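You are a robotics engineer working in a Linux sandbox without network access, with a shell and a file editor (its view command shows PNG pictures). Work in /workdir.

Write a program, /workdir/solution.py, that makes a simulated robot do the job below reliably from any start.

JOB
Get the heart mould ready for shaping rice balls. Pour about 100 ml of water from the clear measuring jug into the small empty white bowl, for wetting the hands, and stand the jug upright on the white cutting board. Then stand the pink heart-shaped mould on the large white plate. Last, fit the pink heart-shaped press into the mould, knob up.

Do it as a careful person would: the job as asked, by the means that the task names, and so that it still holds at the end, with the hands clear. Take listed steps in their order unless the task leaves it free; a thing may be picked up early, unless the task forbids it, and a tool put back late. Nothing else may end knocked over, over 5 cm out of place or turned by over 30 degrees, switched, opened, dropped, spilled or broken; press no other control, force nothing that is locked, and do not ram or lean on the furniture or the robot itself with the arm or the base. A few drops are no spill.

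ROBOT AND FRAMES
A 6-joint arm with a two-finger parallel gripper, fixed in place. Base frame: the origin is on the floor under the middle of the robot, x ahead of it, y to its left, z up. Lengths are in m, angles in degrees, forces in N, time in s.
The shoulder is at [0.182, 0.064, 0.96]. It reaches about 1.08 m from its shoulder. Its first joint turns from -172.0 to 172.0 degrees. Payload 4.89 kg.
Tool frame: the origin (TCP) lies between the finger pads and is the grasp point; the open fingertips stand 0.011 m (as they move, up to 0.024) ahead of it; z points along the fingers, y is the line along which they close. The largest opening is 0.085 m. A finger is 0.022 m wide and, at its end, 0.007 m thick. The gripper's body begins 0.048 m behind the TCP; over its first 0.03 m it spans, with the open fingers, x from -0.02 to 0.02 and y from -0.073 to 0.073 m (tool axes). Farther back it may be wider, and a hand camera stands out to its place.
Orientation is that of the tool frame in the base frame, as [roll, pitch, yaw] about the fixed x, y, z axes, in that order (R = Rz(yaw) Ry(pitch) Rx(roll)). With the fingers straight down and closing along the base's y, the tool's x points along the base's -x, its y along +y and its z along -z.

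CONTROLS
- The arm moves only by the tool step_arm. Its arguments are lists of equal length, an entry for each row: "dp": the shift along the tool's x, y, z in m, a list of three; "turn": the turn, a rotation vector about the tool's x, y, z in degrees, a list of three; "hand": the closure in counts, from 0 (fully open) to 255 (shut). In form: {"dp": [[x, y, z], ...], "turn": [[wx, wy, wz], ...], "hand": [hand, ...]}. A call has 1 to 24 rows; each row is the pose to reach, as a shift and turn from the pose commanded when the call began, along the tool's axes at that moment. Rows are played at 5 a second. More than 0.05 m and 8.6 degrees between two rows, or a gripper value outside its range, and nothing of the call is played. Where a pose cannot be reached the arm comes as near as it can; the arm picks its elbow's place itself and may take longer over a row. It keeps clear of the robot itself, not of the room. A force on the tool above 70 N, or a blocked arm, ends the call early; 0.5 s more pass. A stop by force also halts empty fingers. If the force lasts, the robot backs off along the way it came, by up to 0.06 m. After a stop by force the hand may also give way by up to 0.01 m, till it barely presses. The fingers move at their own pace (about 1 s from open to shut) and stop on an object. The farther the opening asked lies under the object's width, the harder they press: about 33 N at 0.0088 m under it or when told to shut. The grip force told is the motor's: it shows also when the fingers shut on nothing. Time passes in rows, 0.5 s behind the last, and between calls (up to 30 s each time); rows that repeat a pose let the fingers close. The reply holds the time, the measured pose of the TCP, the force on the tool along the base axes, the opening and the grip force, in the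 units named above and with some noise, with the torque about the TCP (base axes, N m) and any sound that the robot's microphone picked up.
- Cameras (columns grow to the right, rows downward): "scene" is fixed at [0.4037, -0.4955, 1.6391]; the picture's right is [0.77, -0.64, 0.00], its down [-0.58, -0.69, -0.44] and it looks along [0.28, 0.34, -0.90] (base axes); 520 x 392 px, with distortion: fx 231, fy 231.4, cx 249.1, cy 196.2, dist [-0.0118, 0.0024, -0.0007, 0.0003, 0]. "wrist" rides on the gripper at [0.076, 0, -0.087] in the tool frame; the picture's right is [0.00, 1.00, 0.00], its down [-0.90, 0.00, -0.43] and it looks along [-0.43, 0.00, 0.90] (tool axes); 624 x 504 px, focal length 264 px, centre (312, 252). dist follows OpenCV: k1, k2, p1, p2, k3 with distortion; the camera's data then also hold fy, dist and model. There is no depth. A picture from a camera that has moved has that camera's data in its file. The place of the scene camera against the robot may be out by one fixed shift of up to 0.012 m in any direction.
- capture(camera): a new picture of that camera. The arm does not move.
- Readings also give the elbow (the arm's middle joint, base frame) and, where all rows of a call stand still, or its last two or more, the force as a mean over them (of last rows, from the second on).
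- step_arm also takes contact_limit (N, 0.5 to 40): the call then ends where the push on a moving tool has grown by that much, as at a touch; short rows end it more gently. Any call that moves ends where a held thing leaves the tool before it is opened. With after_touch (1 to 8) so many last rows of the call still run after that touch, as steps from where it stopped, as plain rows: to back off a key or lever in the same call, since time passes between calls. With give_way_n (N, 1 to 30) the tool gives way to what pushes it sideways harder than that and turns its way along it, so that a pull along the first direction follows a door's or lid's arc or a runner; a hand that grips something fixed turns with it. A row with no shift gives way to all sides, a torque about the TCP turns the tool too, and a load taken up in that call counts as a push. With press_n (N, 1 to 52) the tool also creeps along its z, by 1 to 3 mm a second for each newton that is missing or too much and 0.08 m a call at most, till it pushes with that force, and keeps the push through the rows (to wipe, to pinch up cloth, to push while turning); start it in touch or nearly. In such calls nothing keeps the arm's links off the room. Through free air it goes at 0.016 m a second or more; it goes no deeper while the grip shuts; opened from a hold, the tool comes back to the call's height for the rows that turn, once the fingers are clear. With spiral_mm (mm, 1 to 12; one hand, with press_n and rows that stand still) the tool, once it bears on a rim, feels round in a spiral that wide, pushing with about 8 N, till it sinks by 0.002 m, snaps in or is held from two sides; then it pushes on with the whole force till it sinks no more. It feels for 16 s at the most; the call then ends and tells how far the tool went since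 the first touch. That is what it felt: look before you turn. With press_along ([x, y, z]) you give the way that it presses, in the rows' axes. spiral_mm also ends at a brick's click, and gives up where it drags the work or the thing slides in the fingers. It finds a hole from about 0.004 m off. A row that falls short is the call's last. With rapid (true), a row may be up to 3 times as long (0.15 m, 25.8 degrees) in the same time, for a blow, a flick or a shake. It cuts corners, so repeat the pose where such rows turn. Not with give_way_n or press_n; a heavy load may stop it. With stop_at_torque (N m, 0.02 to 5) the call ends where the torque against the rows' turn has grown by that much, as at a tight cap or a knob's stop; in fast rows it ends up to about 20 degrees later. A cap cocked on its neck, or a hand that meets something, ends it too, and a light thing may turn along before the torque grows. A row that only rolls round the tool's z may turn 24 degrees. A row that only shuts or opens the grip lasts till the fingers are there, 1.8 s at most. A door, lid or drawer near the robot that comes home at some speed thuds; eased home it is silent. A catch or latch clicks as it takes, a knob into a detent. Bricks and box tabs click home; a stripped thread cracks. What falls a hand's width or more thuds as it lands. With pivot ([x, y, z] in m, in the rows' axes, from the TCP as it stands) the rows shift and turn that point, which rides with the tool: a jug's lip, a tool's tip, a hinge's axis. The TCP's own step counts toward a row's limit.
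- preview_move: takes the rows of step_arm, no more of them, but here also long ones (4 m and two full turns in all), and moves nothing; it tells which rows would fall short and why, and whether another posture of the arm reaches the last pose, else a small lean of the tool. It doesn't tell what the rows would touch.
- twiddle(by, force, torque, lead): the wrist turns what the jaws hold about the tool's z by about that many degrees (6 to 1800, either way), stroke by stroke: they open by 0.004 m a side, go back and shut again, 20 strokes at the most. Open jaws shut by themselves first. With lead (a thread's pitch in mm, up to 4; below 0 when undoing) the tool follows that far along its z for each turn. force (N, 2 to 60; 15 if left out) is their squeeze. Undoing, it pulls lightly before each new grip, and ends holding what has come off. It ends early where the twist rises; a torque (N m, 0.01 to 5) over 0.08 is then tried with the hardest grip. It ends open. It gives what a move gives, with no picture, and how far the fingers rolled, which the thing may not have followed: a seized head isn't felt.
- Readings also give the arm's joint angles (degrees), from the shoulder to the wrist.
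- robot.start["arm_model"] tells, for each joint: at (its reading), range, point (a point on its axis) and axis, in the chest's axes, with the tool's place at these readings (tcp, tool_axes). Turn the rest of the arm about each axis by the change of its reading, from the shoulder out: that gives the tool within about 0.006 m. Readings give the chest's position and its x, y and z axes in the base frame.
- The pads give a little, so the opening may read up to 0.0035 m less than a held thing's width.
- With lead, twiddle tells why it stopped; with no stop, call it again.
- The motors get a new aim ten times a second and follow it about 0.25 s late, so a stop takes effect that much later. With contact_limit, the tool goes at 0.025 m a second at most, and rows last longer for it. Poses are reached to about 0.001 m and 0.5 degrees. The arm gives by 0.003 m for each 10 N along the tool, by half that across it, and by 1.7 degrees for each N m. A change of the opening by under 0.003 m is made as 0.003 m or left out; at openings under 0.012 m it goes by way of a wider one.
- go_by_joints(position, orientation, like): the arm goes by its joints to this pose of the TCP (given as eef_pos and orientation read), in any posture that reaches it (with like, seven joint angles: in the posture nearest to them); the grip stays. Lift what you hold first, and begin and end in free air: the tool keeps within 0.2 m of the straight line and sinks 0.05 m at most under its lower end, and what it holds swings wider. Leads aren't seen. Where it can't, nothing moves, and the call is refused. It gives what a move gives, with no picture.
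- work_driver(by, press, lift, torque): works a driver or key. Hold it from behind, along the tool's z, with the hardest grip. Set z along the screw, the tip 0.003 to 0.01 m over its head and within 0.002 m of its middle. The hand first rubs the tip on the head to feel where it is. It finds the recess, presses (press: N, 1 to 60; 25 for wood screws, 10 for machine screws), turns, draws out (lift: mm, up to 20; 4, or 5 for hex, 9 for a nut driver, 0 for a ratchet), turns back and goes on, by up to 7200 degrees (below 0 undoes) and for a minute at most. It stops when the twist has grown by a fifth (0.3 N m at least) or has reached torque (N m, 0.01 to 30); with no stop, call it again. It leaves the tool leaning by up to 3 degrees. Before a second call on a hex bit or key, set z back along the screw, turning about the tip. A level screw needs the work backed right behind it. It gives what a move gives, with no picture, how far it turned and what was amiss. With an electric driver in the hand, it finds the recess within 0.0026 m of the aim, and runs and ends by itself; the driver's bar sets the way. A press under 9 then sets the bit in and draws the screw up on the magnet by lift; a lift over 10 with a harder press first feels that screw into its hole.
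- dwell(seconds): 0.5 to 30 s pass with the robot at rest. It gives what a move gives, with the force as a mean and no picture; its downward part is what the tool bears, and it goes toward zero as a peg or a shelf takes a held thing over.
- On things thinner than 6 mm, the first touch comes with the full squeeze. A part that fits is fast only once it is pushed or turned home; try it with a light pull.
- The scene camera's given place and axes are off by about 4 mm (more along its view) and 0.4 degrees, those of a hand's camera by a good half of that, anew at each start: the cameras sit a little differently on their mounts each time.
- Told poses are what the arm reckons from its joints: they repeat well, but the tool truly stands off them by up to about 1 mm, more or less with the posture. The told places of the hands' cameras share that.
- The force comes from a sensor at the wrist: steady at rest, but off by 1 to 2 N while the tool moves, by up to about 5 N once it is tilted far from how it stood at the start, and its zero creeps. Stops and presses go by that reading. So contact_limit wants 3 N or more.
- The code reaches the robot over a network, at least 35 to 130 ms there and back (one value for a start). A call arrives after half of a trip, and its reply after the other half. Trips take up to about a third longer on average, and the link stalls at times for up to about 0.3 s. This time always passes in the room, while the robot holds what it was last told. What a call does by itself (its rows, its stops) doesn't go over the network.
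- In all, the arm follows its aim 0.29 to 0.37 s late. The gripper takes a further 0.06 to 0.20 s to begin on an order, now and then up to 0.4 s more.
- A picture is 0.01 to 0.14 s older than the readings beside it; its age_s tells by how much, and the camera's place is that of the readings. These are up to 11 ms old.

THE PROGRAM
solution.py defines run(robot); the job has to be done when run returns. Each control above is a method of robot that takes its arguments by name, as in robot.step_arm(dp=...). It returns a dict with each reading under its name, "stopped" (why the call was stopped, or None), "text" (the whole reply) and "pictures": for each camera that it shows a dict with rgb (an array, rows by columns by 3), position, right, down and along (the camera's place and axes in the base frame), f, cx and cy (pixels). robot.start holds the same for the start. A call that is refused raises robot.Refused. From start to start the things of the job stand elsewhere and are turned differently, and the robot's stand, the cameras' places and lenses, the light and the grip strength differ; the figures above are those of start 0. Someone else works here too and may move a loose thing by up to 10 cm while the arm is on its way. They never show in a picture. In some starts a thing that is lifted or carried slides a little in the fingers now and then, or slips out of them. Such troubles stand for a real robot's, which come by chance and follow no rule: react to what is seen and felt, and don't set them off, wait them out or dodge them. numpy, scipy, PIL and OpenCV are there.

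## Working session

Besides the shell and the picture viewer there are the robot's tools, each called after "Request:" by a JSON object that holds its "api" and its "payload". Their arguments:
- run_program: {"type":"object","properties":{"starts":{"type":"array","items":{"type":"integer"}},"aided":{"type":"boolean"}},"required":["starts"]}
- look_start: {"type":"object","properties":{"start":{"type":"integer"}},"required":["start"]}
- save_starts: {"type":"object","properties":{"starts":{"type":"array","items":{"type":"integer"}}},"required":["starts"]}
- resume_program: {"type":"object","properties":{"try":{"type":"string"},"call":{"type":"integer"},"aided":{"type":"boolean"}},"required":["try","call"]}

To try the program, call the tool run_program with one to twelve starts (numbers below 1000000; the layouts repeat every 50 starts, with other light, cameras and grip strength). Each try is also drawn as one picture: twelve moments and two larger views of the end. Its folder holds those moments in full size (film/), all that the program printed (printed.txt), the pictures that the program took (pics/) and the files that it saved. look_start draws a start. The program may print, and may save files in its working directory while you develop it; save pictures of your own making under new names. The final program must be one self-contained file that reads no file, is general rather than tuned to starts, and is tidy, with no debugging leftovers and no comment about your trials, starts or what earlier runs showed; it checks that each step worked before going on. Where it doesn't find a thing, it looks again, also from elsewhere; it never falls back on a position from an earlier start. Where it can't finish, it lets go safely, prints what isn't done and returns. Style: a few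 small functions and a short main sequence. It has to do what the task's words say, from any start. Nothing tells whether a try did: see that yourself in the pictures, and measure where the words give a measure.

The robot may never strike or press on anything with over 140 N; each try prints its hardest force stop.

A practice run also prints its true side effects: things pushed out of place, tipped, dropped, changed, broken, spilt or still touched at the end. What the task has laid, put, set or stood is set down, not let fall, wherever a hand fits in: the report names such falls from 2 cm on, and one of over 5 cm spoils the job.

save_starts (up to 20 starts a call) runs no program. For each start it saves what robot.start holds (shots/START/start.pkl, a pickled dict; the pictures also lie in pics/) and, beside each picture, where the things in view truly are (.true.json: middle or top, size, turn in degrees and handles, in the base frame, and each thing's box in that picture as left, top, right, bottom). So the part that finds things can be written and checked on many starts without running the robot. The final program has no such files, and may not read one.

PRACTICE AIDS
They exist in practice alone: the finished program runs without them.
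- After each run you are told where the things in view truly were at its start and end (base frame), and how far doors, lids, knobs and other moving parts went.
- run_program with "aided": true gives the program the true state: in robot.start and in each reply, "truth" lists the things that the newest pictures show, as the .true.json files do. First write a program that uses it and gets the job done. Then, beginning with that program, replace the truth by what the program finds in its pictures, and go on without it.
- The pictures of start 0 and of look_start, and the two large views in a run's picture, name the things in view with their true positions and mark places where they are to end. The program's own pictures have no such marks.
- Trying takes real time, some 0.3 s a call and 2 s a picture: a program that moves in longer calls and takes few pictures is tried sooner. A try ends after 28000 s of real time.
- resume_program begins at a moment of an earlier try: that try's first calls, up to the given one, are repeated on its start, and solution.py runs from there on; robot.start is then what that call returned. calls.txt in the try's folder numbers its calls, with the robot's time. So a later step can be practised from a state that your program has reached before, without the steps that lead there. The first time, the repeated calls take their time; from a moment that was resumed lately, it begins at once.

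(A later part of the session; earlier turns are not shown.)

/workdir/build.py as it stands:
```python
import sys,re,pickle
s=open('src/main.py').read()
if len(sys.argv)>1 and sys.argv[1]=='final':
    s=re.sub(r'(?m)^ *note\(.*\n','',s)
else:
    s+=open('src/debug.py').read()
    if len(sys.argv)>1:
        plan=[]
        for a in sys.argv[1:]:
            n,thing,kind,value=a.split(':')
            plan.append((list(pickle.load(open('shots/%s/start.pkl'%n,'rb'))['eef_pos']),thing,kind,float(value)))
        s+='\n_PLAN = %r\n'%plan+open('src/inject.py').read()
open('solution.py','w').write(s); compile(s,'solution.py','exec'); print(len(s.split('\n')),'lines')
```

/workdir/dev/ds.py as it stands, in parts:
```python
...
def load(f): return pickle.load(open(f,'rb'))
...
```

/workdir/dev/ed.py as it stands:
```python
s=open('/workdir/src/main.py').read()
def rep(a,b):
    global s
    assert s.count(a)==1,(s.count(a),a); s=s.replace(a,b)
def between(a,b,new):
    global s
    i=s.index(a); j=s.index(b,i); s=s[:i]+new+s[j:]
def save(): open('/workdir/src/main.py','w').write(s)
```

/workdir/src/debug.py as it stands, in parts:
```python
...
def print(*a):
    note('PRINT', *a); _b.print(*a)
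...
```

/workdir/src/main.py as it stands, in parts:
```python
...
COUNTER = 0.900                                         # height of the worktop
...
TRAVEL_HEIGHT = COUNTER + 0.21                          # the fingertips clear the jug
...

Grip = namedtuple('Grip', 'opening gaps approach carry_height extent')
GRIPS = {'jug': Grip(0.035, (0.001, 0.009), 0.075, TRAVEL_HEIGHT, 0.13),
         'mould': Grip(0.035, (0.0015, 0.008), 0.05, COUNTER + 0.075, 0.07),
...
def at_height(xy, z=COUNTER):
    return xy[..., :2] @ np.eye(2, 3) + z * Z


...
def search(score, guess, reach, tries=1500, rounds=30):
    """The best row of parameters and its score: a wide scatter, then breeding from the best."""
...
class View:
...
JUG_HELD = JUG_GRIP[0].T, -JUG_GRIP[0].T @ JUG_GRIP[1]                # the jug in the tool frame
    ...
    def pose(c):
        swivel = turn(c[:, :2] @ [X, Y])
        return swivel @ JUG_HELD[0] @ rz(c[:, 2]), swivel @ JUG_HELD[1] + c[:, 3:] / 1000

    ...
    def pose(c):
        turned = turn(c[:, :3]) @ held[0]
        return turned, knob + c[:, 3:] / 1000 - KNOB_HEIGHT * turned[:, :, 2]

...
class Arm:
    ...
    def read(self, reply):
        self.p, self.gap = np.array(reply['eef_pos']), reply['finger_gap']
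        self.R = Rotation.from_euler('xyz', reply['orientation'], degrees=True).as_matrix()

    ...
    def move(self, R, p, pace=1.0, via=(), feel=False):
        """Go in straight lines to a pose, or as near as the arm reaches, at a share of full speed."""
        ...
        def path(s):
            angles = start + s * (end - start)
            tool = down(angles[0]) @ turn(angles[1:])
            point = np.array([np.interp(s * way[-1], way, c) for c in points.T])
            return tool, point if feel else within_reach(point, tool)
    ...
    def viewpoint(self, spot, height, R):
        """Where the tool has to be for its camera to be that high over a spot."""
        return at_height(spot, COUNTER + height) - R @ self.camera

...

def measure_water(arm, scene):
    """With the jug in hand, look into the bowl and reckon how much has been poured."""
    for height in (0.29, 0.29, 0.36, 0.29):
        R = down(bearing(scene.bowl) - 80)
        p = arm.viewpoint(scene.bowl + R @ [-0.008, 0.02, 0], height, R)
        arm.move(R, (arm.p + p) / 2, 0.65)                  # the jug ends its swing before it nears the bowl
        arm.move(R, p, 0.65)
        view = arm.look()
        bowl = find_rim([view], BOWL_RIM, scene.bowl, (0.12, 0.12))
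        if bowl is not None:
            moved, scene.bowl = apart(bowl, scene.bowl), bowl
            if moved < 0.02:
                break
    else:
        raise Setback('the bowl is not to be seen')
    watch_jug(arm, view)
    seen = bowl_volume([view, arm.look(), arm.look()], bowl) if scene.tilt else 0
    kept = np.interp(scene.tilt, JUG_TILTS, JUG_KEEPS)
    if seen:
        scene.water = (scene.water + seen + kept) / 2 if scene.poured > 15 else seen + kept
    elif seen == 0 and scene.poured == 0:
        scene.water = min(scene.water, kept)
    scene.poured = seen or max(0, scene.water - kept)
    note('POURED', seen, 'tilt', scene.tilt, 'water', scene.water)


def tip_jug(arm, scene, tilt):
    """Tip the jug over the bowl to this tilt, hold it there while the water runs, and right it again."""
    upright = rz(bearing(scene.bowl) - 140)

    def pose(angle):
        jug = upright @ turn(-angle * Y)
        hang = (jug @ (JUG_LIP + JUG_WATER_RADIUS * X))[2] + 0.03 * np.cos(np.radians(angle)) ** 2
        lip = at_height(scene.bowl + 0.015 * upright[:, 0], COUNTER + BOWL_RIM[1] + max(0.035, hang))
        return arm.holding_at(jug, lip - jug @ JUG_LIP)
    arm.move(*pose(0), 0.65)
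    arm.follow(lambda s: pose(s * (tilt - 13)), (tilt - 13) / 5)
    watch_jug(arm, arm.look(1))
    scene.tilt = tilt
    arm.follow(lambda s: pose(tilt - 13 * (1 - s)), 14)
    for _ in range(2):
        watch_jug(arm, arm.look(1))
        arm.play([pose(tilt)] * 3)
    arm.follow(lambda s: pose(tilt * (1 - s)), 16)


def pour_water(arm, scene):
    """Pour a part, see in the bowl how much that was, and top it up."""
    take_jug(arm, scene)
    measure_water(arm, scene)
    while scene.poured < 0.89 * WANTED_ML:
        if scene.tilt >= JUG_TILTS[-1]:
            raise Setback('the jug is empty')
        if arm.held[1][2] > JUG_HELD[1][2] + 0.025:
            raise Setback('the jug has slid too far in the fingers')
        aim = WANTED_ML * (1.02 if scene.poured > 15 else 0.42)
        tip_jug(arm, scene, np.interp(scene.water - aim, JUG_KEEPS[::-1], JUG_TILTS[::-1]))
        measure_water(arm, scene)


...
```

Request:
{"api": "run_program", "payload": {"starts": [48,98,148,198]}}

```text
start 48: the program ran to its end; ended at 209 s after 112 calls; force stops 0; side effects: none; picture: runs/037_start48/film.png
truly, at the start (base frame, m): measuring jug middle [0.574, -0.357, 0.972], turned -112.0 degrees; small rice bowl middle [0.58, -0.047, 0.93], turned 142.0 degrees; board top [0.865, 0.03, 0.911], turned -88.0 degrees; heart rice mould middle [0.52, 0.267, 0.918], turned 43.0 degrees; serving plate top [0.847, -0.423, 0.907], turned -6.0 degrees; heart rice press middle [0.647, 0.312, 0.928], turned 7.0 degrees; heart mould top [0.519, 0.268, 0.9], turned 43.0 degrees
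truly, at the end (base frame, m): measuring jug middle [0.872, 0.017, 0.983], turned -60.0 degrees; small rice bowl middle [0.58, -0.047, 0.93], turned 142.0 degrees; board top [0.865, 0.03, 0.911], turned -89.0 degrees; heart rice mould middle [0.839, -0.417, 0.925], turned 18.0 degrees; serving plate top [0.847, -0.423, 0.907], turned -6.0 degrees; heart rice press middle [0.838, -0.418, 0.935], turned 18.0 degrees; heart mould top [0.838, -0.416, 0.907], turned 18.0 degrees; serving plate middle [0.847, -0.423, 0.91], turned -6.0 degrees; lunch box catch middle [1.023, -0.37, 0.944], turned to 0.0 degrees (shut 0.0, open 100.0); dip dish middle [0.98, -0.245, 0.913], turned -90.0 degrees; lunch box lid middle [1.097, -0.365, 0.967], turned to -0.0 degrees (shut 0.0, open 105.0); right unit drawer middle [0.677, -0.25, 0.78], slid to 0.0 (shut 0.0, open 0.475); lunch box middle [1.1, -0.365, 0.921], turned -86.0 degrees
truly, parts that move: right unit drawer slides from 0 (shut) to 475 (open) mm: 0 at the start, 0 to 0 on the way, 0 at the end; lunch box catch turns from 0 (shut) to 100 (open) degrees: 0 at the start, 0 to 0 on the way, 0 at the end; right middle cupboard door turns from 0 (shut) to 108 (open) degrees: 0 at the start, 0 to 0 on the way, 0 at the end; lunch box lid turns from 0 (shut) to 105 (open) degrees: -0 at the start, -0 to -0 on the way, -0 at the end
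Done, with about 91 ml in the bowl.

start 98: the program ran to its end; ended at 277 s after 152 calls; force stops 0; side effects: jug tipped; spilled 204 ml or g; jug was dropped, not set down; something was spilt; picture: runs/037_start98/film.png
truly, at the start (base frame, m): measuring jug middle [0.574, -0.357, 0.972], turned -112.0 degrees; small rice bowl middle [0.58, -0.047, 0.93], turned 142.0 degrees; board top [0.865, 0.03, 0.911], turned -89.0 degrees; heart rice mould middle [0.52, 0.267, 0.918], turned 43.0 degrees; serving plate top [0.847, -0.423, 0.907], turned -6.0 degrees; heart rice press middle [0.647, 0.312, 0.928], turned 7.0 degrees; heart mould top [0.519, 0.268, 0.9], turned 43.0 degrees
truly, at the end (base frame, m): measuring jug middle [0.639, -0.298, 0.948], turned -36.0 degrees; small rice bowl middle [0.58, -0.047, 0.93], turned 142.0 degrees; board top [0.865, 0.03, 0.911], turned -89.0 degrees; heart rice mould middle [0.52, 0.267, 0.918], turned 43.0 degrees; serving plate top [0.847, -0.423, 0.907], turned -6.0 degrees; heart rice press middle [0.647, 0.312, 0.928], turned 7.0 degrees; heart mould top [0.519, 0.268, 0.9], turned 43.0 degrees; serving plate middle [0.847, -0.423, 0.91], turned -6.0 degrees
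truly, parts that move: right unit drawer slides from 0 (shut) to 475 (open) mm: 0 at the start, 0 to 0 on the way, -0 at the end
pour_water: what was held slipped
pour_water: it has moved, or something is in the way
pour_water: it has moved, or something is in the way
pour_water: the jug is not to be seen
pour_water: the jug is not to be seen
pour_water: the arm fell short
pour_water: it has moved, or something is in the way
pour_water: the jug is not to be seen
Not done: the water in the bowl, the jug on the board, the mould on the plate, the press in the mould

start 148: the program ran to its end; ended at 215 s after 118 calls; force stops 0; side effects: none; picture: runs/037_start148/film.png
truly, at the start (base frame, m): measuring jug middle [0.574, -0.357, 0.972], turned -112.0 degrees; small rice bowl middle [0.58, -0.047, 0.93], turned 142.0 degrees; board top [0.865, 0.03, 0.911], turned -88.0 degrees; heart rice mould middle [0.52, 0.267, 0.918], turned 43.0 degrees; serving plate top [0.847, -0.423, 0.907], turned -6.0 degrees; heart rice press middle [0.647, 0.312, 0.928], turned 7.0 degrees; heart mould top [0.519, 0.268, 0.9], turned 43.0 degrees
truly, at the end (base frame, m): measuring jug middle [0.871, 0.016, 0.983], turned -61.0 degrees; small rice bowl middle [0.58, -0.047, 0.93], turned 142.0 degrees; board top [0.865, 0.03, 0.911], turned -89.0 degrees; heart rice mould middle [0.836, -0.414, 0.925], turned 18.0 degrees; serving plate top [0.847, -0.423, 0.907], turned -6.0 degrees; heart rice press middle [0.837, -0.415, 0.935], turned 18.0 degrees; heart mould top [0.836, -0.414, 0.907], turned 18.0 degrees; serving plate middle [0.847, -0.423, 0.91], turned -6.0 degrees; lunch box catch middle [1.023, -0.37, 0.944], turned to 0.0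 degrees (shut 0.0, open 100.0); dip dish middle [0.98, -0.245, 0.913], turned -90.0 degrees; lunch box lid middle [1.097, -0.365, 0.967], turned to -0.0 degrees (shut 0.0, open 105.0); right unit drawer middle [0.677, -0.25, 0.78], slid to 0.0 (shut 0.0, open 0.475); lunch box middle [1.1, -0.365, 0.921], turned -86.0 degrees
truly, parts that move: right unit drawer slides from 0 (shut) to 475 (open) mm: 0 at the start, 0 to 0 on the way, 0 at the end; right middle cupboard door turns from 0 (shut) to 108 (open) degrees: 0 at the start, 0 to 0 on the way, 0 at the end; lunch box catch turns from 0 (shut) to 100 (open) degrees: 0 at the start, 0 to 0 on the way, 0 at the end; lunch box lid turns from 0 (shut) to 105 (open) degrees: -0 at the start, -0 to -0 on the way, -0 at the end
pour_water: what was held slipped
Done, with about 90 ml in the bowl.

start 198: the program ran to its end; ended at 282 s after 147 calls; force stops 0; side effects: none; picture: runs/037_start198/film.png
truly, at the start (base frame, m): measuring jug middle [0.574, -0.357, 0.972], turned -112.0 degrees; small rice bowl middle [0.58, -0.047, 0.93], turned 142.0 degrees; board top [0.865, 0.03, 0.911], turned -89.0 degrees; heart rice mould middle [0.52, 0.267, 0.918], turned 43.0 degrees; serving plate top [0.847, -0.423, 0.907], turned -6.0 degrees; heart rice press middle [0.647, 0.312, 0.928], turned 7.0 degrees; heart mould top [0.519, 0.268, 0.9], turned 43.0 degrees
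truly, at the end (base frame, m): measuring jug middle [0.872, 0.017, 0.983], turned -61.0 degrees; small rice bowl middle [0.579, -0.045, 0.93], turned 146.0 degrees; heart rice mould middle [0.838, -0.412, 0.925], turned 19.0 degrees; serving plate top [0.847, -0.423, 0.907], turned -6.0 degrees; heart rice press middle [0.838, -0.413, 0.935], turned 18.0 degrees; heart mould top [0.838, -0.412, 0.907], turned 19.0 degrees; serving plate middle [0.847, -0.423, 0.91], turned -6.0 degrees; lunch box lid middle [1.097, -0.365, 0.967], turned to -0.0 degrees (shut 0.0, open 105.0); right unit drawer middle [0.677, -0.25, 0.78], slid to 0.0 (shut 0.0, open 0.475); lunch box middle [1.1, -0.365, 0.921], turned -86.0 degrees
truly, parts that move: right unit drawer slides from 0 (shut) to 475 (open) mm: 0 at the start, 0 to 0 on the way, 0 at the end; lunch box catch turns from 0 (shut) to 100 (open) degrees: 0 at the start, 0 to 0 on the way, 0 at the end; right middle cupboard door turns from 0 (shut) to 108 (open) degrees: 0 at the start, 0 to 0 on the way, 0 at the end; lunch box lid turns from 0 (shut) to 105 (open) degrees: -0 at the start, -0 to -0 on the way, -0 at the end
pour_water: the jug has slid too far in the fingers
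pour_water: the jug has slid too far in the fingers
Done, with about 104 ml in the bowl.
```

```bash
cd /workdir && cat src/debug.py; for n in 98 148 198 48; do echo == $n; grep -v "^rim\|^best\|^board\|bowl water" runs/037_start$n/log.txt | head -32 | cut -c1-170; done
```

```text
# ---- development wrapper
import pickle as _pk, builtins as _b, traceback as _tb
_LOG = open('log.txt', 'w', buffering=1); _S = dict(t=0, n=0, calls=0, truth={})
np.set_printoptions(precision=4, suppress=True, linewidth=250)
def note(*a):
    _LOG.write('%6.1f c%d p%d ' % (_S['t'], _S['calls'], _S['n'] - 1) + ' '.join('%.3f' % x if isinstance(x, (float, np.floating)) else str(x) for x in a) + '\n')
def print(*a):
    note('PRINT', *a); _b.print(*a)
class _Robot:
    def __init__(s, robot): s.r = robot; s.start = robot.start; s.Refused = robot.Refused
    def truth(s, r):
        for t in r.get('truth') or []:
            o = _S['truth'].get(t['name']); _S['truth'][t['name']] = t
    def step_arm(s, **k):
        r = s.r.step_arm(**k); _S['t'] = r['t']; _S['calls'] += 1; _S['last'] = r; s.truth(r)
        if r['stopped']: note('  stopped', r['stopped'][:50], r['eef_pos'], r['wrist_force'], r['finger_gap'])
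        for l in r['text'].split('\n'):
            if 'reach' in l or 'sound' in l or 'hear' in l: note('  !', l[:150])
        return r
    def dwell(s, **k):
        r = s.r.dwell(**k); _S['t'] = r['t']; _S['calls'] += 1; return r
    def capture(s, **k):
        r = s.r.capture(**k); _S['calls'] += 1; s.truth(r); d = dict(r['pictures']['wrist']); l = _S['last']
        d.update(all=dict(_S['truth']), tcp=np.array(l['eef_pos']), R=Rotation.from_euler('xyz', l['orientation'], degrees=True).as_matrix(), gap=l['finger_gap'])
        j = _S['truth'].get('measuring jug')
        if j and j.get('tilt', 0) > 40: note('  true tilt', j['tilt'])
        _pk.dump(d, open('d_%02d.pkl' % _S['n'], 'wb')); _S['n'] += 1
        return r
_run = run
def run(robot):
    try: _run(_Robot(robot))
    except Exception:
        print(_tb.format_exc())
== 98
   0.0 c0 p-1 mount [-0.0038 -0.0016  0.0028]
   0.0 c0 p-1 STEP survey
   9.1 c6 p2 rim 0.059 [ 0.5788 -0.0447] 0.964
   9.1 c6 p2 rim 0.100 [ 0.8436 -0.4151] 0.871
   9.1 c6 p2 board [ 0.8612  0.0338 90.21  ] 0.988
   9.1 c6 p2 spot [ 0.5805 -0.3419] 0.418
   9.1 c6 p2 best [0.5189 0.2679 0.9   ] 43.355 0.994
   9.1 c6 p2 best [0.5189 0.2679 0.9   ] 43.355 0.994
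   9.1 c6 p2 best [0.6475 0.3135 0.9   ] 8.975 0.908
   9.1 c6 p2 rim 0.107 [0.7631 0.1444] 0.346
   9.1 c6 p2 clutter [array([0.7672, 0.3135, 0.92  ]), array([0.9319, 0.3133, 0.92  ])]
   9.1 c6 p2 STEP pour_water
  20.1 c8 p3 spot [ 0.5799 -0.3426] 0.777
  20.1 c8 p3 jug [   0.5795   -0.3434 -111.7876] 0.749
  24.2 c11 p4 jug [   0.5795   -0.3425 -112.1254] 0.528
  28.2 c13 p5 jug [   0.5793   -0.3433 -112.0809] 0.198
  30.3 c14 p5 gap 0.003
  32.9 c15 p5   stopped stopped in row 9: the held thing left the tool; th [0.535, -0.3749, 1.1105] [0.5, -1.1, 0.2] 0.000
  32.9 c15 p5 PRINT pour_water: what was held slipped
  37.2 c18 p5 STEP pour_water
  38.7 c20 p6 spot [ 0.4976 -0.4425] 0.181
  42.0 c22 p7 spot [ 0.495  -0.4489] 0.237
  42.0 c22 p7 jug [  0.5043  -0.451  -11.8502] 0.135
  47.9 c24 p8 spot [0.3584 0.1456] 0.261
  47.9 c24 p8 jug [  0.3529   0.1656 102.2895] 0.384
  51.1 c26 p9 spot [0.3496 0.0515] 0.215
  51.1 c26 p9 jug [   0.3497    0.0543 -124.0474] 0.383
  54.0 c28 p10 spot [ 0.3301 -0.0536] 0.282
  54.0 c28 p10 jug [ 0.3177 -0.0336 91.0948] 0.377
  61.0 c31 p11 jug [ 0.3225 -0.0386 86.097 ] 0.063
  61.0 c31 p11 PRINT pour_water: it has moved, or something is in the way
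  66.2 c34 p11 STEP pour_water
== 148
   0.0 c0 p-1 mount [-0.0016 -0.0005  0.0011]
   0.0 c0 p-1 STEP survey
   8.5 c6 p2 rim 0.059 [ 0.5777 -0.0469] 0.945
   8.5 c6 p2 rim 0.100 [ 0.8432 -0.4197] 0.829
   8.5 c6 p2 board [ 0.8638  0.0288 91.1844] 0.997
   8.5 c6 p2 spot [ 0.5783 -0.342 ] 0.329
   8.5 c6 p2 best [0.5178 0.2665 0.9   ] 43.323 0.996
   8.5 c6 p2 best [0.5178 0.2665 0.9   ] 43.323 0.996
   8.5 c6 p2 best [0.646  0.3113 0.9   ] 7.728 0.912
   8.5 c6 p2 rim 0.107 [0.7608 0.0443] 0.336
   8.5 c6 p2 clutter [array([0.7671, 0.3106, 0.92  ]), array([0.9309, 0.3099, 0.92  ])]
   8.5 c6 p2 STEP pour_water
  19.4 c8 p3 spot [ 0.5793 -0.3431] 0.616
  19.4 c8 p3 jug [   0.579    -0.3433 -111.885 ] 0.558
  23.6 c11 p4 jug [   0.5796   -0.3427 -112.3397] 0.421
  27.6 c13 p5 jug [   0.5794   -0.3434 -112.5982] 0.200
  29.8 c14 p5 gap 0.004
  32.2 c15 p5   stopped stopped in row 9: the held thing left the tool; th [0.5336, -0.3744, 1.1096] [0.6, -0.1, -1.1] 0.000
  32.2 c15 p5 PRINT pour_water: what was held slipped
  37.6 c18 p5 STEP pour_water
  39.1 c20 p6 spot [ 0.556  -0.3685] 0.641
  39.1 c20 p6 jug [   0.5554   -0.3693 -107.505 ] 0.500
  43.4 c23 p7 jug [   0.5556   -0.3696 -107.5874] 0.424
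  47.3 c25 p8 jug [   0.5561   -0.3689 -107.1108] 0.200
  49.8 c26 p8 gap 0.003
  52.4 c27 p8 level [ 0.5551 -0.3692  0.0295  0.0497]
  57.0 c30 p9 rim 0.059 [ 0.5794 -0.0463] 0.970
  57.0 c30 p9 jug held [0.3409 0.6198 0.1562 0.1926 0.0236 4.9905] 0.406
  57.0 c30 p9 POURED 0 tilt 0 water 185.045
  62.8 c33 p10 jug held [0.4153 0.6088 0.1832 0.1441 0.0299 5.2931] 0.562
  66.9 c35 p11 jug held [ 0.3802  0.6342  0.2635  0.1479 -0.0097  5.4164] 0.537
  68.5 c37 p12 jug held [ 0.3894  0.6146  0.2399  0.2137 -0.0512  5.1263] 0.529
== 198
   0.0 c0 p-1 mount [-0.0013 -0.0002  0.0022]
   0.0 c0 p-1 STEP survey
   7.5 c6 p2 rim 0.059 [ 0.5806 -0.0472] 0.965
   7.5 c6 p2 rim 0.100 [ 0.8528 -0.423 ] 0.861
   7.5 c6 p2 board [ 0.8636  0.0336 92.1326] 0.989
   7.5 c6 p2 spot [ 0.5826 -0.3434] 0.373
   7.5 c6 p2 best [0.5214 0.2658 0.9   ] 44.217 0.994
   7.5 c6 p2 best [0.5214 0.2658 0.9   ] 44.217 0.994
   7.5 c6 p2 best [0.6518 0.3109 0.9   ] 8.711 0.915
   7.5 c6 p2 rim 0.107 [0.7666 0.0402] 0.356
   7.5 c6 p2 clutter [array([0.7719, 0.3103, 0.92  ]), array([0.9387, 0.3103, 0.92  ])]
   7.5 c6 p2 STEP pour_water
  18.6 c8 p3 spot [ 0.5805 -0.3438] 0.735
  18.6 c8 p3 jug [   0.5798   -0.3439 -111.8213] 0.702
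  22.9 c11 p4 jug [   0.5796   -0.3432 -112.0172] 0.541
  27.0 c13 p5 jug [   0.5804   -0.3417 -110.0458] 0.199
  29.5 c14 p5 gap 0.004
  32.1 c15 p5 level [ 0.5805 -0.3441  0.0314  0.0504]
  36.7 c18 p6 rim 0.059 [ 0.5779 -0.0451] 0.971
  36.7 c18 p6 jug held [ 0.1719  1.8297  0.5273  0.1893 -0.0341 49.2126] 0.181
  36.7 c18 p6 POURED 0 tilt 0 water 198.637
  36.7 c18 p6 PRINT pour_water: the jug has slid too far in the fingers
  52.2 c24 p6   stopped stopped in row 12: the force on the tool changed b [0.5322, -0.3146, 1.0495] [0.8, -0.4, -2.0] 0.003
  52.2 c24 p6 set down [ 0.0007  0.0006 -0.0036]
  55.8 c26 p6 STEP pour_water
  59.0 c28 p7 spot [ 0.5819 -0.3428] 0.722
  59.0 c28 p7 jug [  0.5817  -0.3424 187.1183] 0.660
  64.7 c31 p8 jug [   0.581    -0.3421 -173.6173] 0.511
  68.8 c33 p9 jug [   0.5805   -0.3424 -174.9354] 0.198
  71.1 c34 p9 gap 0.004
  77.8 c38 p10 rim 0.059 [ 0.5779 -0.0447] 0.972
  77.8 c38 p10 jug held [ 0.2339  0.8058  0.4879  0.0677 -0.0224 27.4605] 0.284
== 48
   0.0 c0 p-1 mount [ 0.0024 -0.0009 -0.0008]
   0.0 c0 p-1 STEP survey
  10.1 c6 p2 rim 0.059 [ 0.5786 -0.048 ] 0.964
  10.1 c6 p2 rim 0.100 [ 0.8451 -0.4239] 0.838
  10.1 c6 p2 board [ 0.859   0.0294 91.2935] 0.998
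  10.1 c6 p2 spot [ 0.5792 -0.3427] 0.443
  10.1 c6 p2 best [0.5191 0.2656 0.9   ] 42.982 0.997
  10.1 c6 p2 best [0.5191 0.2656 0.9   ] 42.982 0.997
  10.1 c6 p2 best [0.6496 0.3097 0.9   ] 9.851 0.897
  10.1 c6 p2 rim 0.107 [0.7611 0.0151] 0.365
  10.1 c6 p2 clutter [array([0.769 , 0.3084, 0.92  ]), array([0.934 , 0.3073, 0.92  ])]
  10.1 c6 p2 STEP pour_water
  21.1 c8 p3 spot [ 0.5803 -0.3423] 0.643
  21.1 c8 p3 jug [   0.5791   -0.3431 -111.925 ] 0.712
  25.4 c11 p4 jug [   0.58     -0.343  -112.2328] 0.577
  29.5 c13 p5 jug [   0.5797   -0.3437 -112.9095] 0.205
  31.7 c14 p5 gap 0.003
  34.3 c15 p5 level [ 0.5793 -0.3429  0.0297  0.0498]
  38.6 c18 p6 rim 0.059 [ 0.5801 -0.0465] 0.982
  38.6 c18 p6 jug held [ 0.4527 -0.1308  0.5839  0.2662  0.0336 -0.6409] 0.537
  38.6 c18 p6 POURED 0 tilt 0 water 186.213
  44.3 c21 p7 jug held [ 0.4282 -0.0587  0.7396  0.1937  0.0797 -0.4088] 0.721
  48.4 c23 p8 jug held [0.3483 0.1196 0.6654 0.0846 0.1212 0.1584] 0.687
  50.1 c25 p9 jug held [ 0.3264  0.1368  0.6997  0.1478  0.1042 -0.0639] 0.694
  59.1 c30 p10 rim 0.059 [ 0.5797 -0.0463] 0.981
  59.1 c30 p10 jug held [ 0.3389  0.2539  0.4426  0.0312  0.1526 -0.1133] 0.555
  59.1 c32 p12 POURED 36.842 tilt 67.952 water 181.055
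  65.7 c35 p13 jug held [ 0.2956  0.1771  0.5838  0.0937  0.0176 -0.3026] 0.710
  69.8 c37 p14 jug held [ 0.2399  0.2538  0.5637  0.0406  0.0312 -0.1226] 0.676
  71.4 c39 p15 jug held [ 0.2935  0.2264  0.479  -0.0788 -0.0094 -0.0435] 0.673
  80.6 c44 p16 rim 0.059 [ 0.5797 -0.0464] 0.982
  80.6 c44 p16 jug held [ 0.3255  0.2714  0.3282  0.0654  0.0389 -0.378 ] 0.569
```

View /workdir/runs/037_start98/film.png

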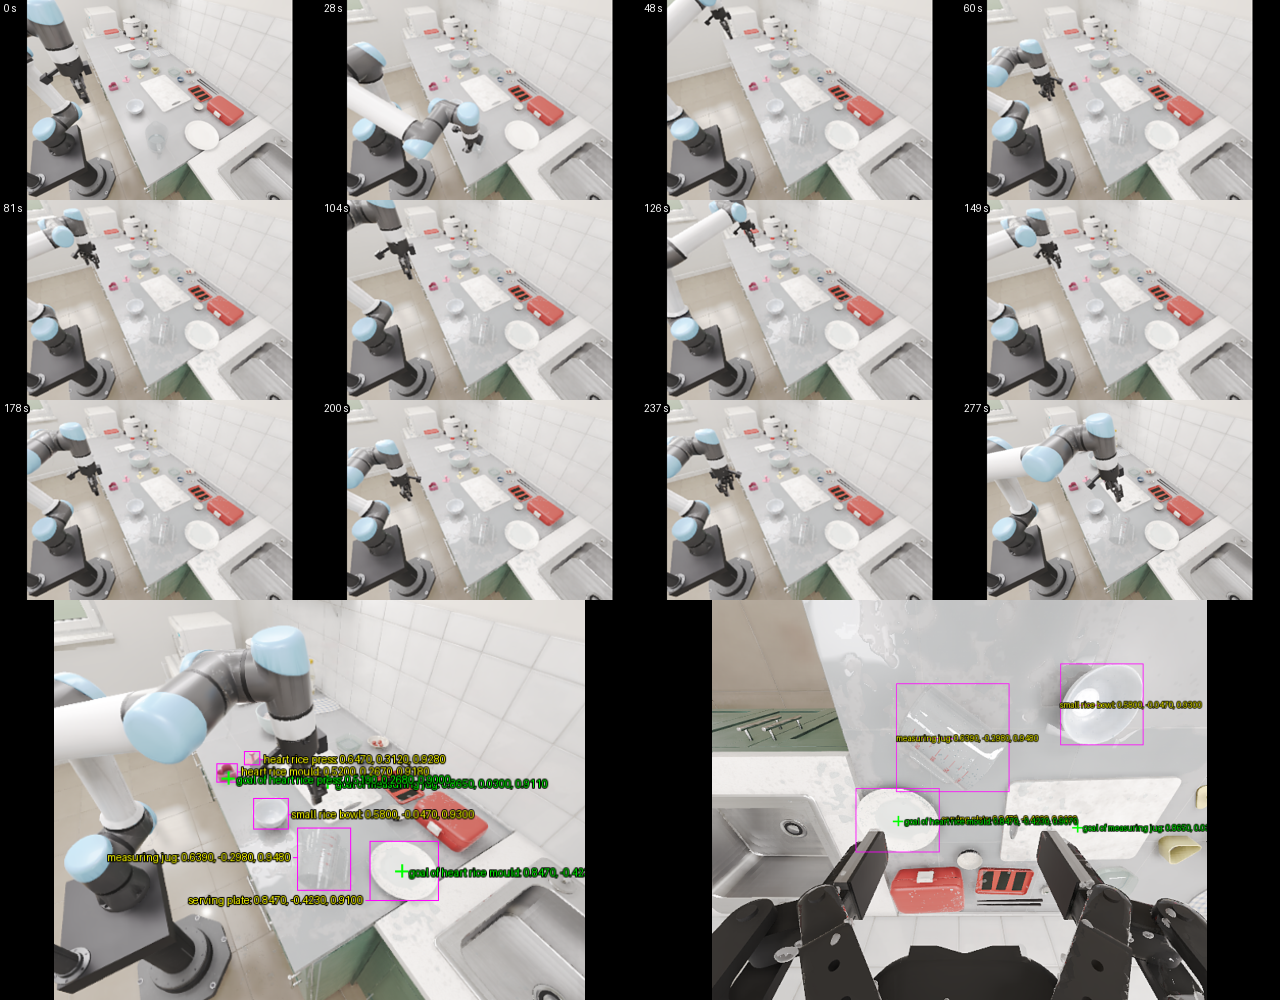

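```bash
cd /workdir && python - <<'E'
import glob,re,numpy as np
from collections import defaultdict
D=defaultdict(list)
for f in sorted(glob.glob('runs/0[23]*/log.txt')):
    run,n=re.match(r'runs/(\d+)_start(\d+)',f).groups()
    if int(run)<24: continue
    txt=open(f).read()
    sl=[float(re.findall(r'[-\d.]+(?:e-?\d+)?',l.split('jug held')[1])[5]) for l in txt.split('\n') if 'jug held' in l]
    out='OUT' if re.search(r'(pour_water|stand_jug): what was held slipped',txt) else ''
    h=re.search(r'jug \[\s*(\S+)\s+(\S+)\s+(\S+?)\s*\]',txt)
    w=re.search(r'POURED 0 tilt 0 water (\S+)',txt)
    D[int(n)%50].append('%s/%s:%s%s'%(run[1:],n,'%.0f..%.0f'%(sl[0],max(sl)) if sl else '-',out))
for k in sorted(D): print(k,' '.join(D[k]))
E
```

```text
0 24/50:-0..-0 26/100:7..10
1 24/51:-0..0 26/101:8..13 29/101:-0..0
2 24/52:-0..0 26/102:25..25 29/102:0..12
3 24/53:-0..5 26/103:0..0 29/103:-1..1
4 24/54:0..1 26/104:23..24
5 26/105:-1..0
6 24/56:0..1 26/106:2..2
7 26/107:1..2
8 24/58:1..1 26/108:-0..0
9 24/59:2..2 29/109:0..2
10 24/60:7..31 29/110:-0..0
11 29/111:1..1
12 24/62:25..32 29/112:-0..1 31/112:0..1 34/112:-0..1
13 24/63:-0..1 29/113:-1..0
14 24/64:2..2 29/114:6..9
15 25/65:-1..0 29/115:0..2
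16 25/66:1..1 29/116:42..42 31/116:5..13
17 25/67:0..1 32/117:0..0
18 25/68:5..18 32/118:-1..0 34/18:0..7OUT
19 25/69:35..35 32/119:-0..0 33/19:34..34 34/19:13..16
20 25/70:-0..6 32/120:0..12
21 25/71:-0..1 32/121:-1..10
22 25/72:1..1 32/122:5..16
23 25/73:-0..2 31/73:0..2 32/123:-0..0
24 25/74:1..1 32/124:-0..-0
25 25/75:1..1 32/125:-0..0
26 25/76:-0..0 29/76:0..1 31/126:0..1 33/26:-0..1
27 26/77:-0..0 32/127:0..0
28 26/78:1..1 32/128:1..9
29 26/79:1..1 32/129:1..2
48 37/148:5..13OUT 37/198:49..49 37/48:-1..0 37/98:-OUT
```

```bash
cd /workdir && export OMP_NUM_THREADS=1 && python - <<'E'
import pickle,cv2,numpy as np
ims=[]
for r in ('037_start48','037_start98','037_start148','037_start198'):
    d=pickle.load(open('runs/%s/d_05.pkl'%r,'rb'))
    ims.append(cv2.cvtColor(d['rgb'],cv2.COLOR_RGB2BGR))
    print(r,d['tcp'],d['gap'])
cv2.imwrite('view/g48.png',np.vstack([np.hstack(ims[:2]),np.hstack(ims[2:])]))
E
```

```text
037_start48 [ 0.5329 -0.3742  1.0038] 0.0353
037_start98 [ 0.534  -0.3743  1.0034] 0.0356
037_start148 [ 0.533  -0.3735  1.0043] 0.0349
037_start198 [ 0.5344 -0.375   1.0036] 0.0348
```

View /workdir/view/g48.png

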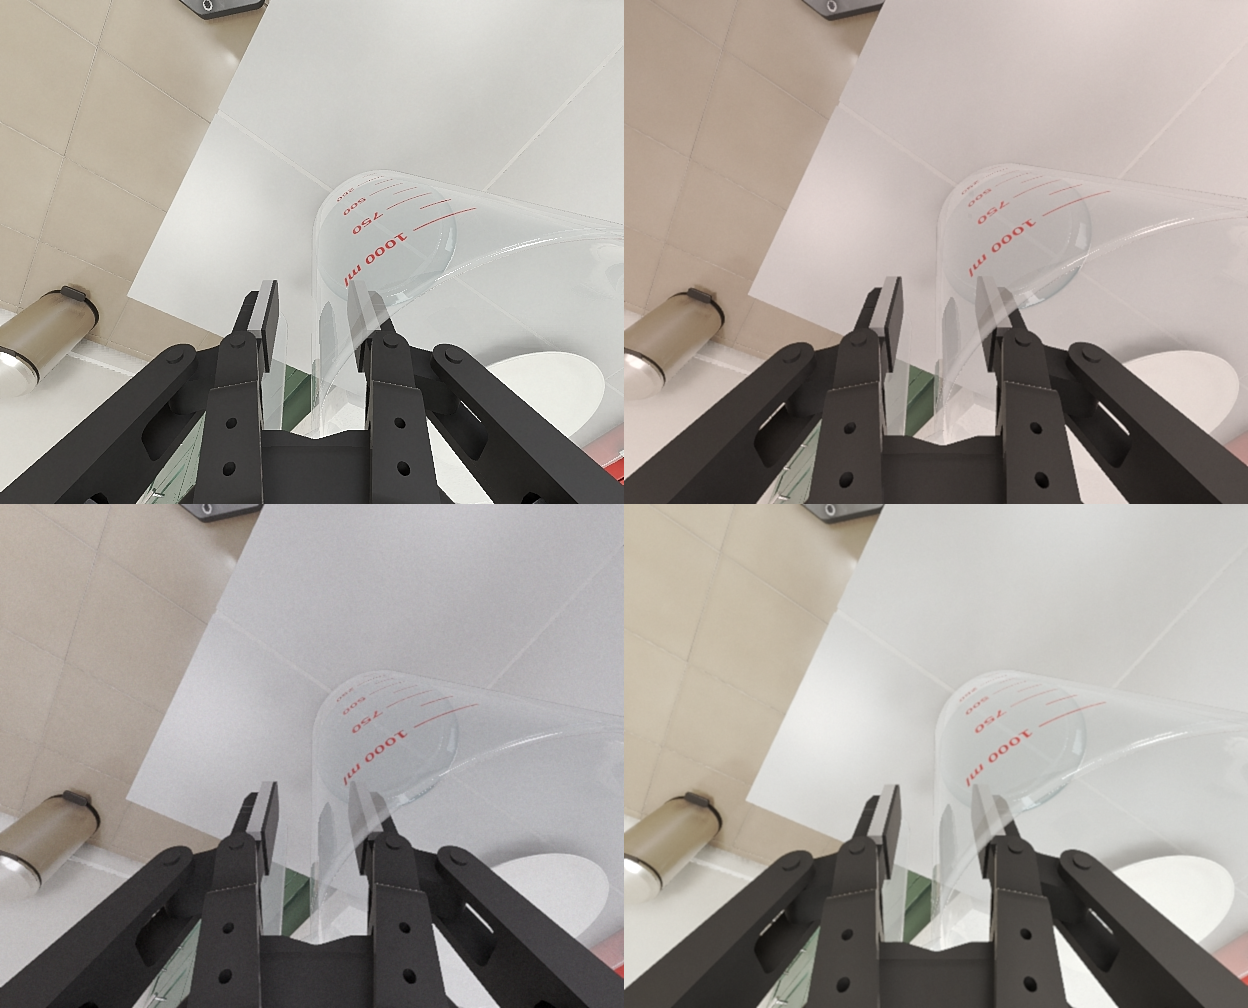

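```bash
cd /workdir && python - <<'E'
import glob,re,numpy as np
T=[];F=[]
for f in sorted(glob.glob('runs/0[23]*/log.txt')):
    run,n=re.match(r'runs/(\d+)_start(\d+)',f).groups()
    if int(run)<24: continue
    L=open(f).read().split('\n')
    for a,b in zip(L,L[1:]):
        if ' spot ' in a and ' jug [' in b:
            v=[float(x) for x in re.findall(r'-?\d+\.\d*',b.split('jug')[1])]
            s=float(a.split()[-1])
            (F if (run,n) in (('037','98'),('034','18')) and float(b.split()[0])>33 else T).append((v[-1],s,run,n,b.split()[0]))
print('true',sorted(T)[:22])
print('false',sorted(F)[::-1][:16])
print('spot true',sorted(t[1] for t in T)[:20])
E
grep -n "0.29\|0\.25\]\|+ 0\.1\b\|0\.1 \* Z\|TRAVEL_HEIGHT" src/main.py
```

```text
true [(0.112, 0.204, '029', '112', '308.8'), (0.132, 0.225, '029', '112', '210.0'), (0.16, 0.269, '029', '112', '65.3'), (0.167, 0.322, '029', '112', '337.8'), (0.172, 0.202, '029', '112', '346.6'), (0.174, 0.219, '029', '112', '286.8'), (0.174, 0.226, '029', '112', '70.5'), (0.178, 0.314, '029', '112', '365.6'), (0.18, 0.225, '029', '112', '329.5'), (0.19, 0.331, '029', '112', '320.9'), (0.192, 0.214, '029', '112', '215.3'), (0.199, 0.43, '029', '112', '58.6'), (0.213, 0.217, '029', '112', '302.1'), (0.223, 0.35, '029', '112', '251.5'), (0.225, 0.413, '029', '112', '270.7'), (0.23, 0.515, '029', '112', '78.5'), (0.239, 0.368, '029', '112', '191.6'), (0.248, 0.216, '033', '19', '324.9'), (0.252, 0.256, '033', '19', '540.5'), (0.254, 0.43, '029', '112', '357.8'), (0.256, 0.249, '033', '19', '413.5'), (0.256, 0.25, '033', '19', '601.8')]
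false [(0.643, 0.613, '034', '18', '150.8'), (0.409, 0.334, '037', '98', '253.7'), (0.4, 0.332, '037', '98', '152.0'), (0.395, 0.342, '037', '98', '114.0'), (0.391, 0.27, '037', '98', '184.5'), (0.39, 0.287, '037', '98', '84.0'), (0.39, 0.267, '037', '98', '146.1'), (0.388, 0.268, '037', '98', '77.7'), (0.384, 0.261, '037', '98', '47.9'), (0.383, 0.289, '037', '98', '224.6'), (0.383, 0.215, '037', '98', '51.1'), (0.382, 0.278, '037', '98', '218.4'), (0.382, 0.269, '037', '98', '247.7'), (0.378, 0.281, '037', '98', '190.6'), (0.377, 0.282, '037', '98', '54.0'), (0.373, 0.204, '037', '98', '81.0')]
spot true [0.202, 0.204, 0.212, 0.214, 0.216, 0.217, 0.219, 0.22, 0.223, 0.225, 0.225, 0.225, 0.225, 0.226, 0.227, 0.228, 0.228, 0.233, 0.237, 0.239]
32:TRAVEL_HEIGHT = COUNTER + 0.21                          # the fingertips clear the jug
36:GRIPS = {'jug': Grip(0.035, (0.001, 0.009), 0.075, TRAVEL_HEIGHT, 0.13),
530:        if self.p[2] < TRAVEL_HEIGHT - 0.005:
531:            self.move(self.R, at_height(self.p, TRAVEL_HEIGHT))
532:        if p[2] < TRAVEL_HEIGHT:
533:            self.move(R, at_height(p, TRAVEL_HEIGHT))
575:    yield arm.look_down(near, height + 0.1)
726:        arm.move(R, at_height(arm.p, p[2] + 0.1), 0.5)
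727:        arm.move(R, p + 0.1 * Z, 0.6)
744:                arm.move(arm.R, arm.p + 0.075 * Z * (arm.p[2] < TRAVEL_HEIGHT), 0.5)
807:    for height in (0.29, 0.29, 0.36, 0.29):
869:    for offset in ([-0.02, -0.05, 0.25], [-0.08, -0.05, 0.3], [-0.05, 0.03, 0.25]):
```

```bash
cd /workdir && python - <<'E'
import glob,re,numpy as np
T=[]
for f in sorted(glob.glob('runs/0[23]*/log.txt')):
    run,n=re.match(r'runs/(\d+)_start(\d+)',f).groups()
    if int(run)<24: continue
    L=open(f).read().split('\n')
    for k,(a,b) in enumerate(zip(L,L[1:])):
        if ' spot ' in a and ' jug [' in b and any(' gap ' in l for l in L[k+2:k+7]) and ' spot ' not in L[k+2]:
            T.append((float(b.split()[-1]),float(a.split()[-1]),run,n,b.split()[0]))
print(len(T)); print(sorted(T)[:14]); print(sorted(t[1] for t in T)[:14]); print(sorted(round(t[0]+t[1],2) for t in T)[:14])
E
```

```text
86
[(0.423, 0.455, '029', '112', '382.2'), (0.462, 0.656, '032', '123', '16.3'), (0.496, 0.476, '029', '112', '495.4'), (0.5, 0.641, '037', '148', '39.1'), (0.509, 0.696, '034', '19', '20.8'), (0.512, 0.695, '033', '19', '20.3'), (0.515, 0.584, '032', '127', '19.2'), (0.515, 0.649, '029', '109', '17.9'), (0.524, 0.707, '024', '53', '19.3'), (0.528, 0.708, '025', '67', '19.2'), (0.533, 0.688, '034', '112', '168.3'), (0.536, 0.535, '034', '19', '142.1'), (0.537, 0.742, '031', '112', '24.9'), (0.54, 0.664, '024', '51', '17.9')]
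[0.455, 0.476, 0.489, 0.52, 0.535, 0.577, 0.584, 0.601, 0.612, 0.613, 0.616, 0.631, 0.635, 0.636]
[0.88, 0.97, 1.03, 1.07, 1.1, 1.12, 1.14, 1.15, 1.16, 1.17, 1.18, 1.18, 1.2, 1.21]
```

```bash
cd /workdir && python - <<'E'
import sys; sys.path.insert(0,'dev')
from ed import *
rep("GRIPS = {'jug': Grip(0.035, (0.001, 0.009), 0.075, TRAVEL_HEIGHT, 0.13),","GRIPS = {'jug': Grip(0.035, (0.001, 0.009), 0.075, COUNTER + 0.18, 0.13),")
rep("Grip = namedtuple('Grip', 'opening gaps approach carry_height extent')\n","# Things are carried low, so that one that slips has no room to tip over.\nGrip = namedtuple('Grip', 'opening gaps approach carry_height extent')\n")
rep("    for height in (0.29, 0.29, 0.36, 0.29):","    for height in (0.27, 0.27, 0.36, 0.27):")
rep("for offset in ([-0.02, -0.05, 0.25], [-0.08, -0.05, 0.3], [-0.05, 0.03, 0.25]):","for offset in ([-0.04, -0.05, 0.185], [-0.08, -0.05, 0.3], [-0.05, 0.03, 0.25]):")
rep("""        arm.move(R, at_height(arm.p, p[2] + 0.1), 0.5)
        arm.move(R, p + 0.1 * Z, 0.6)
""","""        arm.move(R, at_height(arm.p, p[2] + 0.075), 0.5)
""")
save()
E
sed -n '/^def put_back/,/^def let_go/p;/^def set_down/,/^def put_back/p' src/main.py
```

```text
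def set_down(arm, R, p):
    """Lower the held thing until it bears on something, about at this pose of the tool, and let go."""
    arm.move(R, p + GRIPS[arm.thing].approach * Z, 0.5)
    touched = arm.move(R, p - 0.02 * Z, 0.08, feel=True)
    note('set down', arm.p - p)
    if not touched:
        raise Setback('it met no support')
    arm.release()


def put_back(arm, scene):
def put_back(arm, scene):
    """Stand the held thing at a free place."""
    if arm.thing == 'jug':
        scene.jug = scene.spare_places[0]
        R, p = arm.holding_at(rz(bearing(scene.jug) - 140), scene.jug)
        arm.move(R, at_height(arm.p, p[2] + 0.075), 0.5)
    else:
        R = down(bearing(arm.p))
        p = scene.spare_place(arm.thing) - R @ arm.held[1]
        arm.move(arm.R, at_height(arm.p, GRIPS[arm.thing].carry_height + 0.025), 0.5)
        carry(arm, scene, R, p + 0.05 * Z)
    set_down(arm, R, p)


def let_go(arm, scene):
```

```bash
cd /workdir && python - <<'E'
import sys; sys.path.insert(0,'dev')
from ed import *
rep('''def measure_water(arm, scene):''','''def jug_slide(arm):
    return arm.held[1][2] - JUG_HELD[1][2]


def measure_water(arm, scene):''')
rep("p = arm.viewpoint(scene.bowl + R @ [-0.008, 0.02, 0], height, R)","p = arm.viewpoint(scene.bowl + R @ [-0.008, 0.022, 0], height + jug_slide(arm), R)")
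rep("    arm.move(*pose(0), 0.65)\n","    R, p = pose(0)\n    arm.move(R, p, 0.65, via=[at_height(arm.p, p[2])])\n")
rep("if arm.held[1][2] > JUG_HELD[1][2] + 0.025:","if jug_slide(arm) > 0.025:")
save()
E
python build.py && awk 'length>120' src/main.py | wc -l
```

```text
1082 lines
0
```

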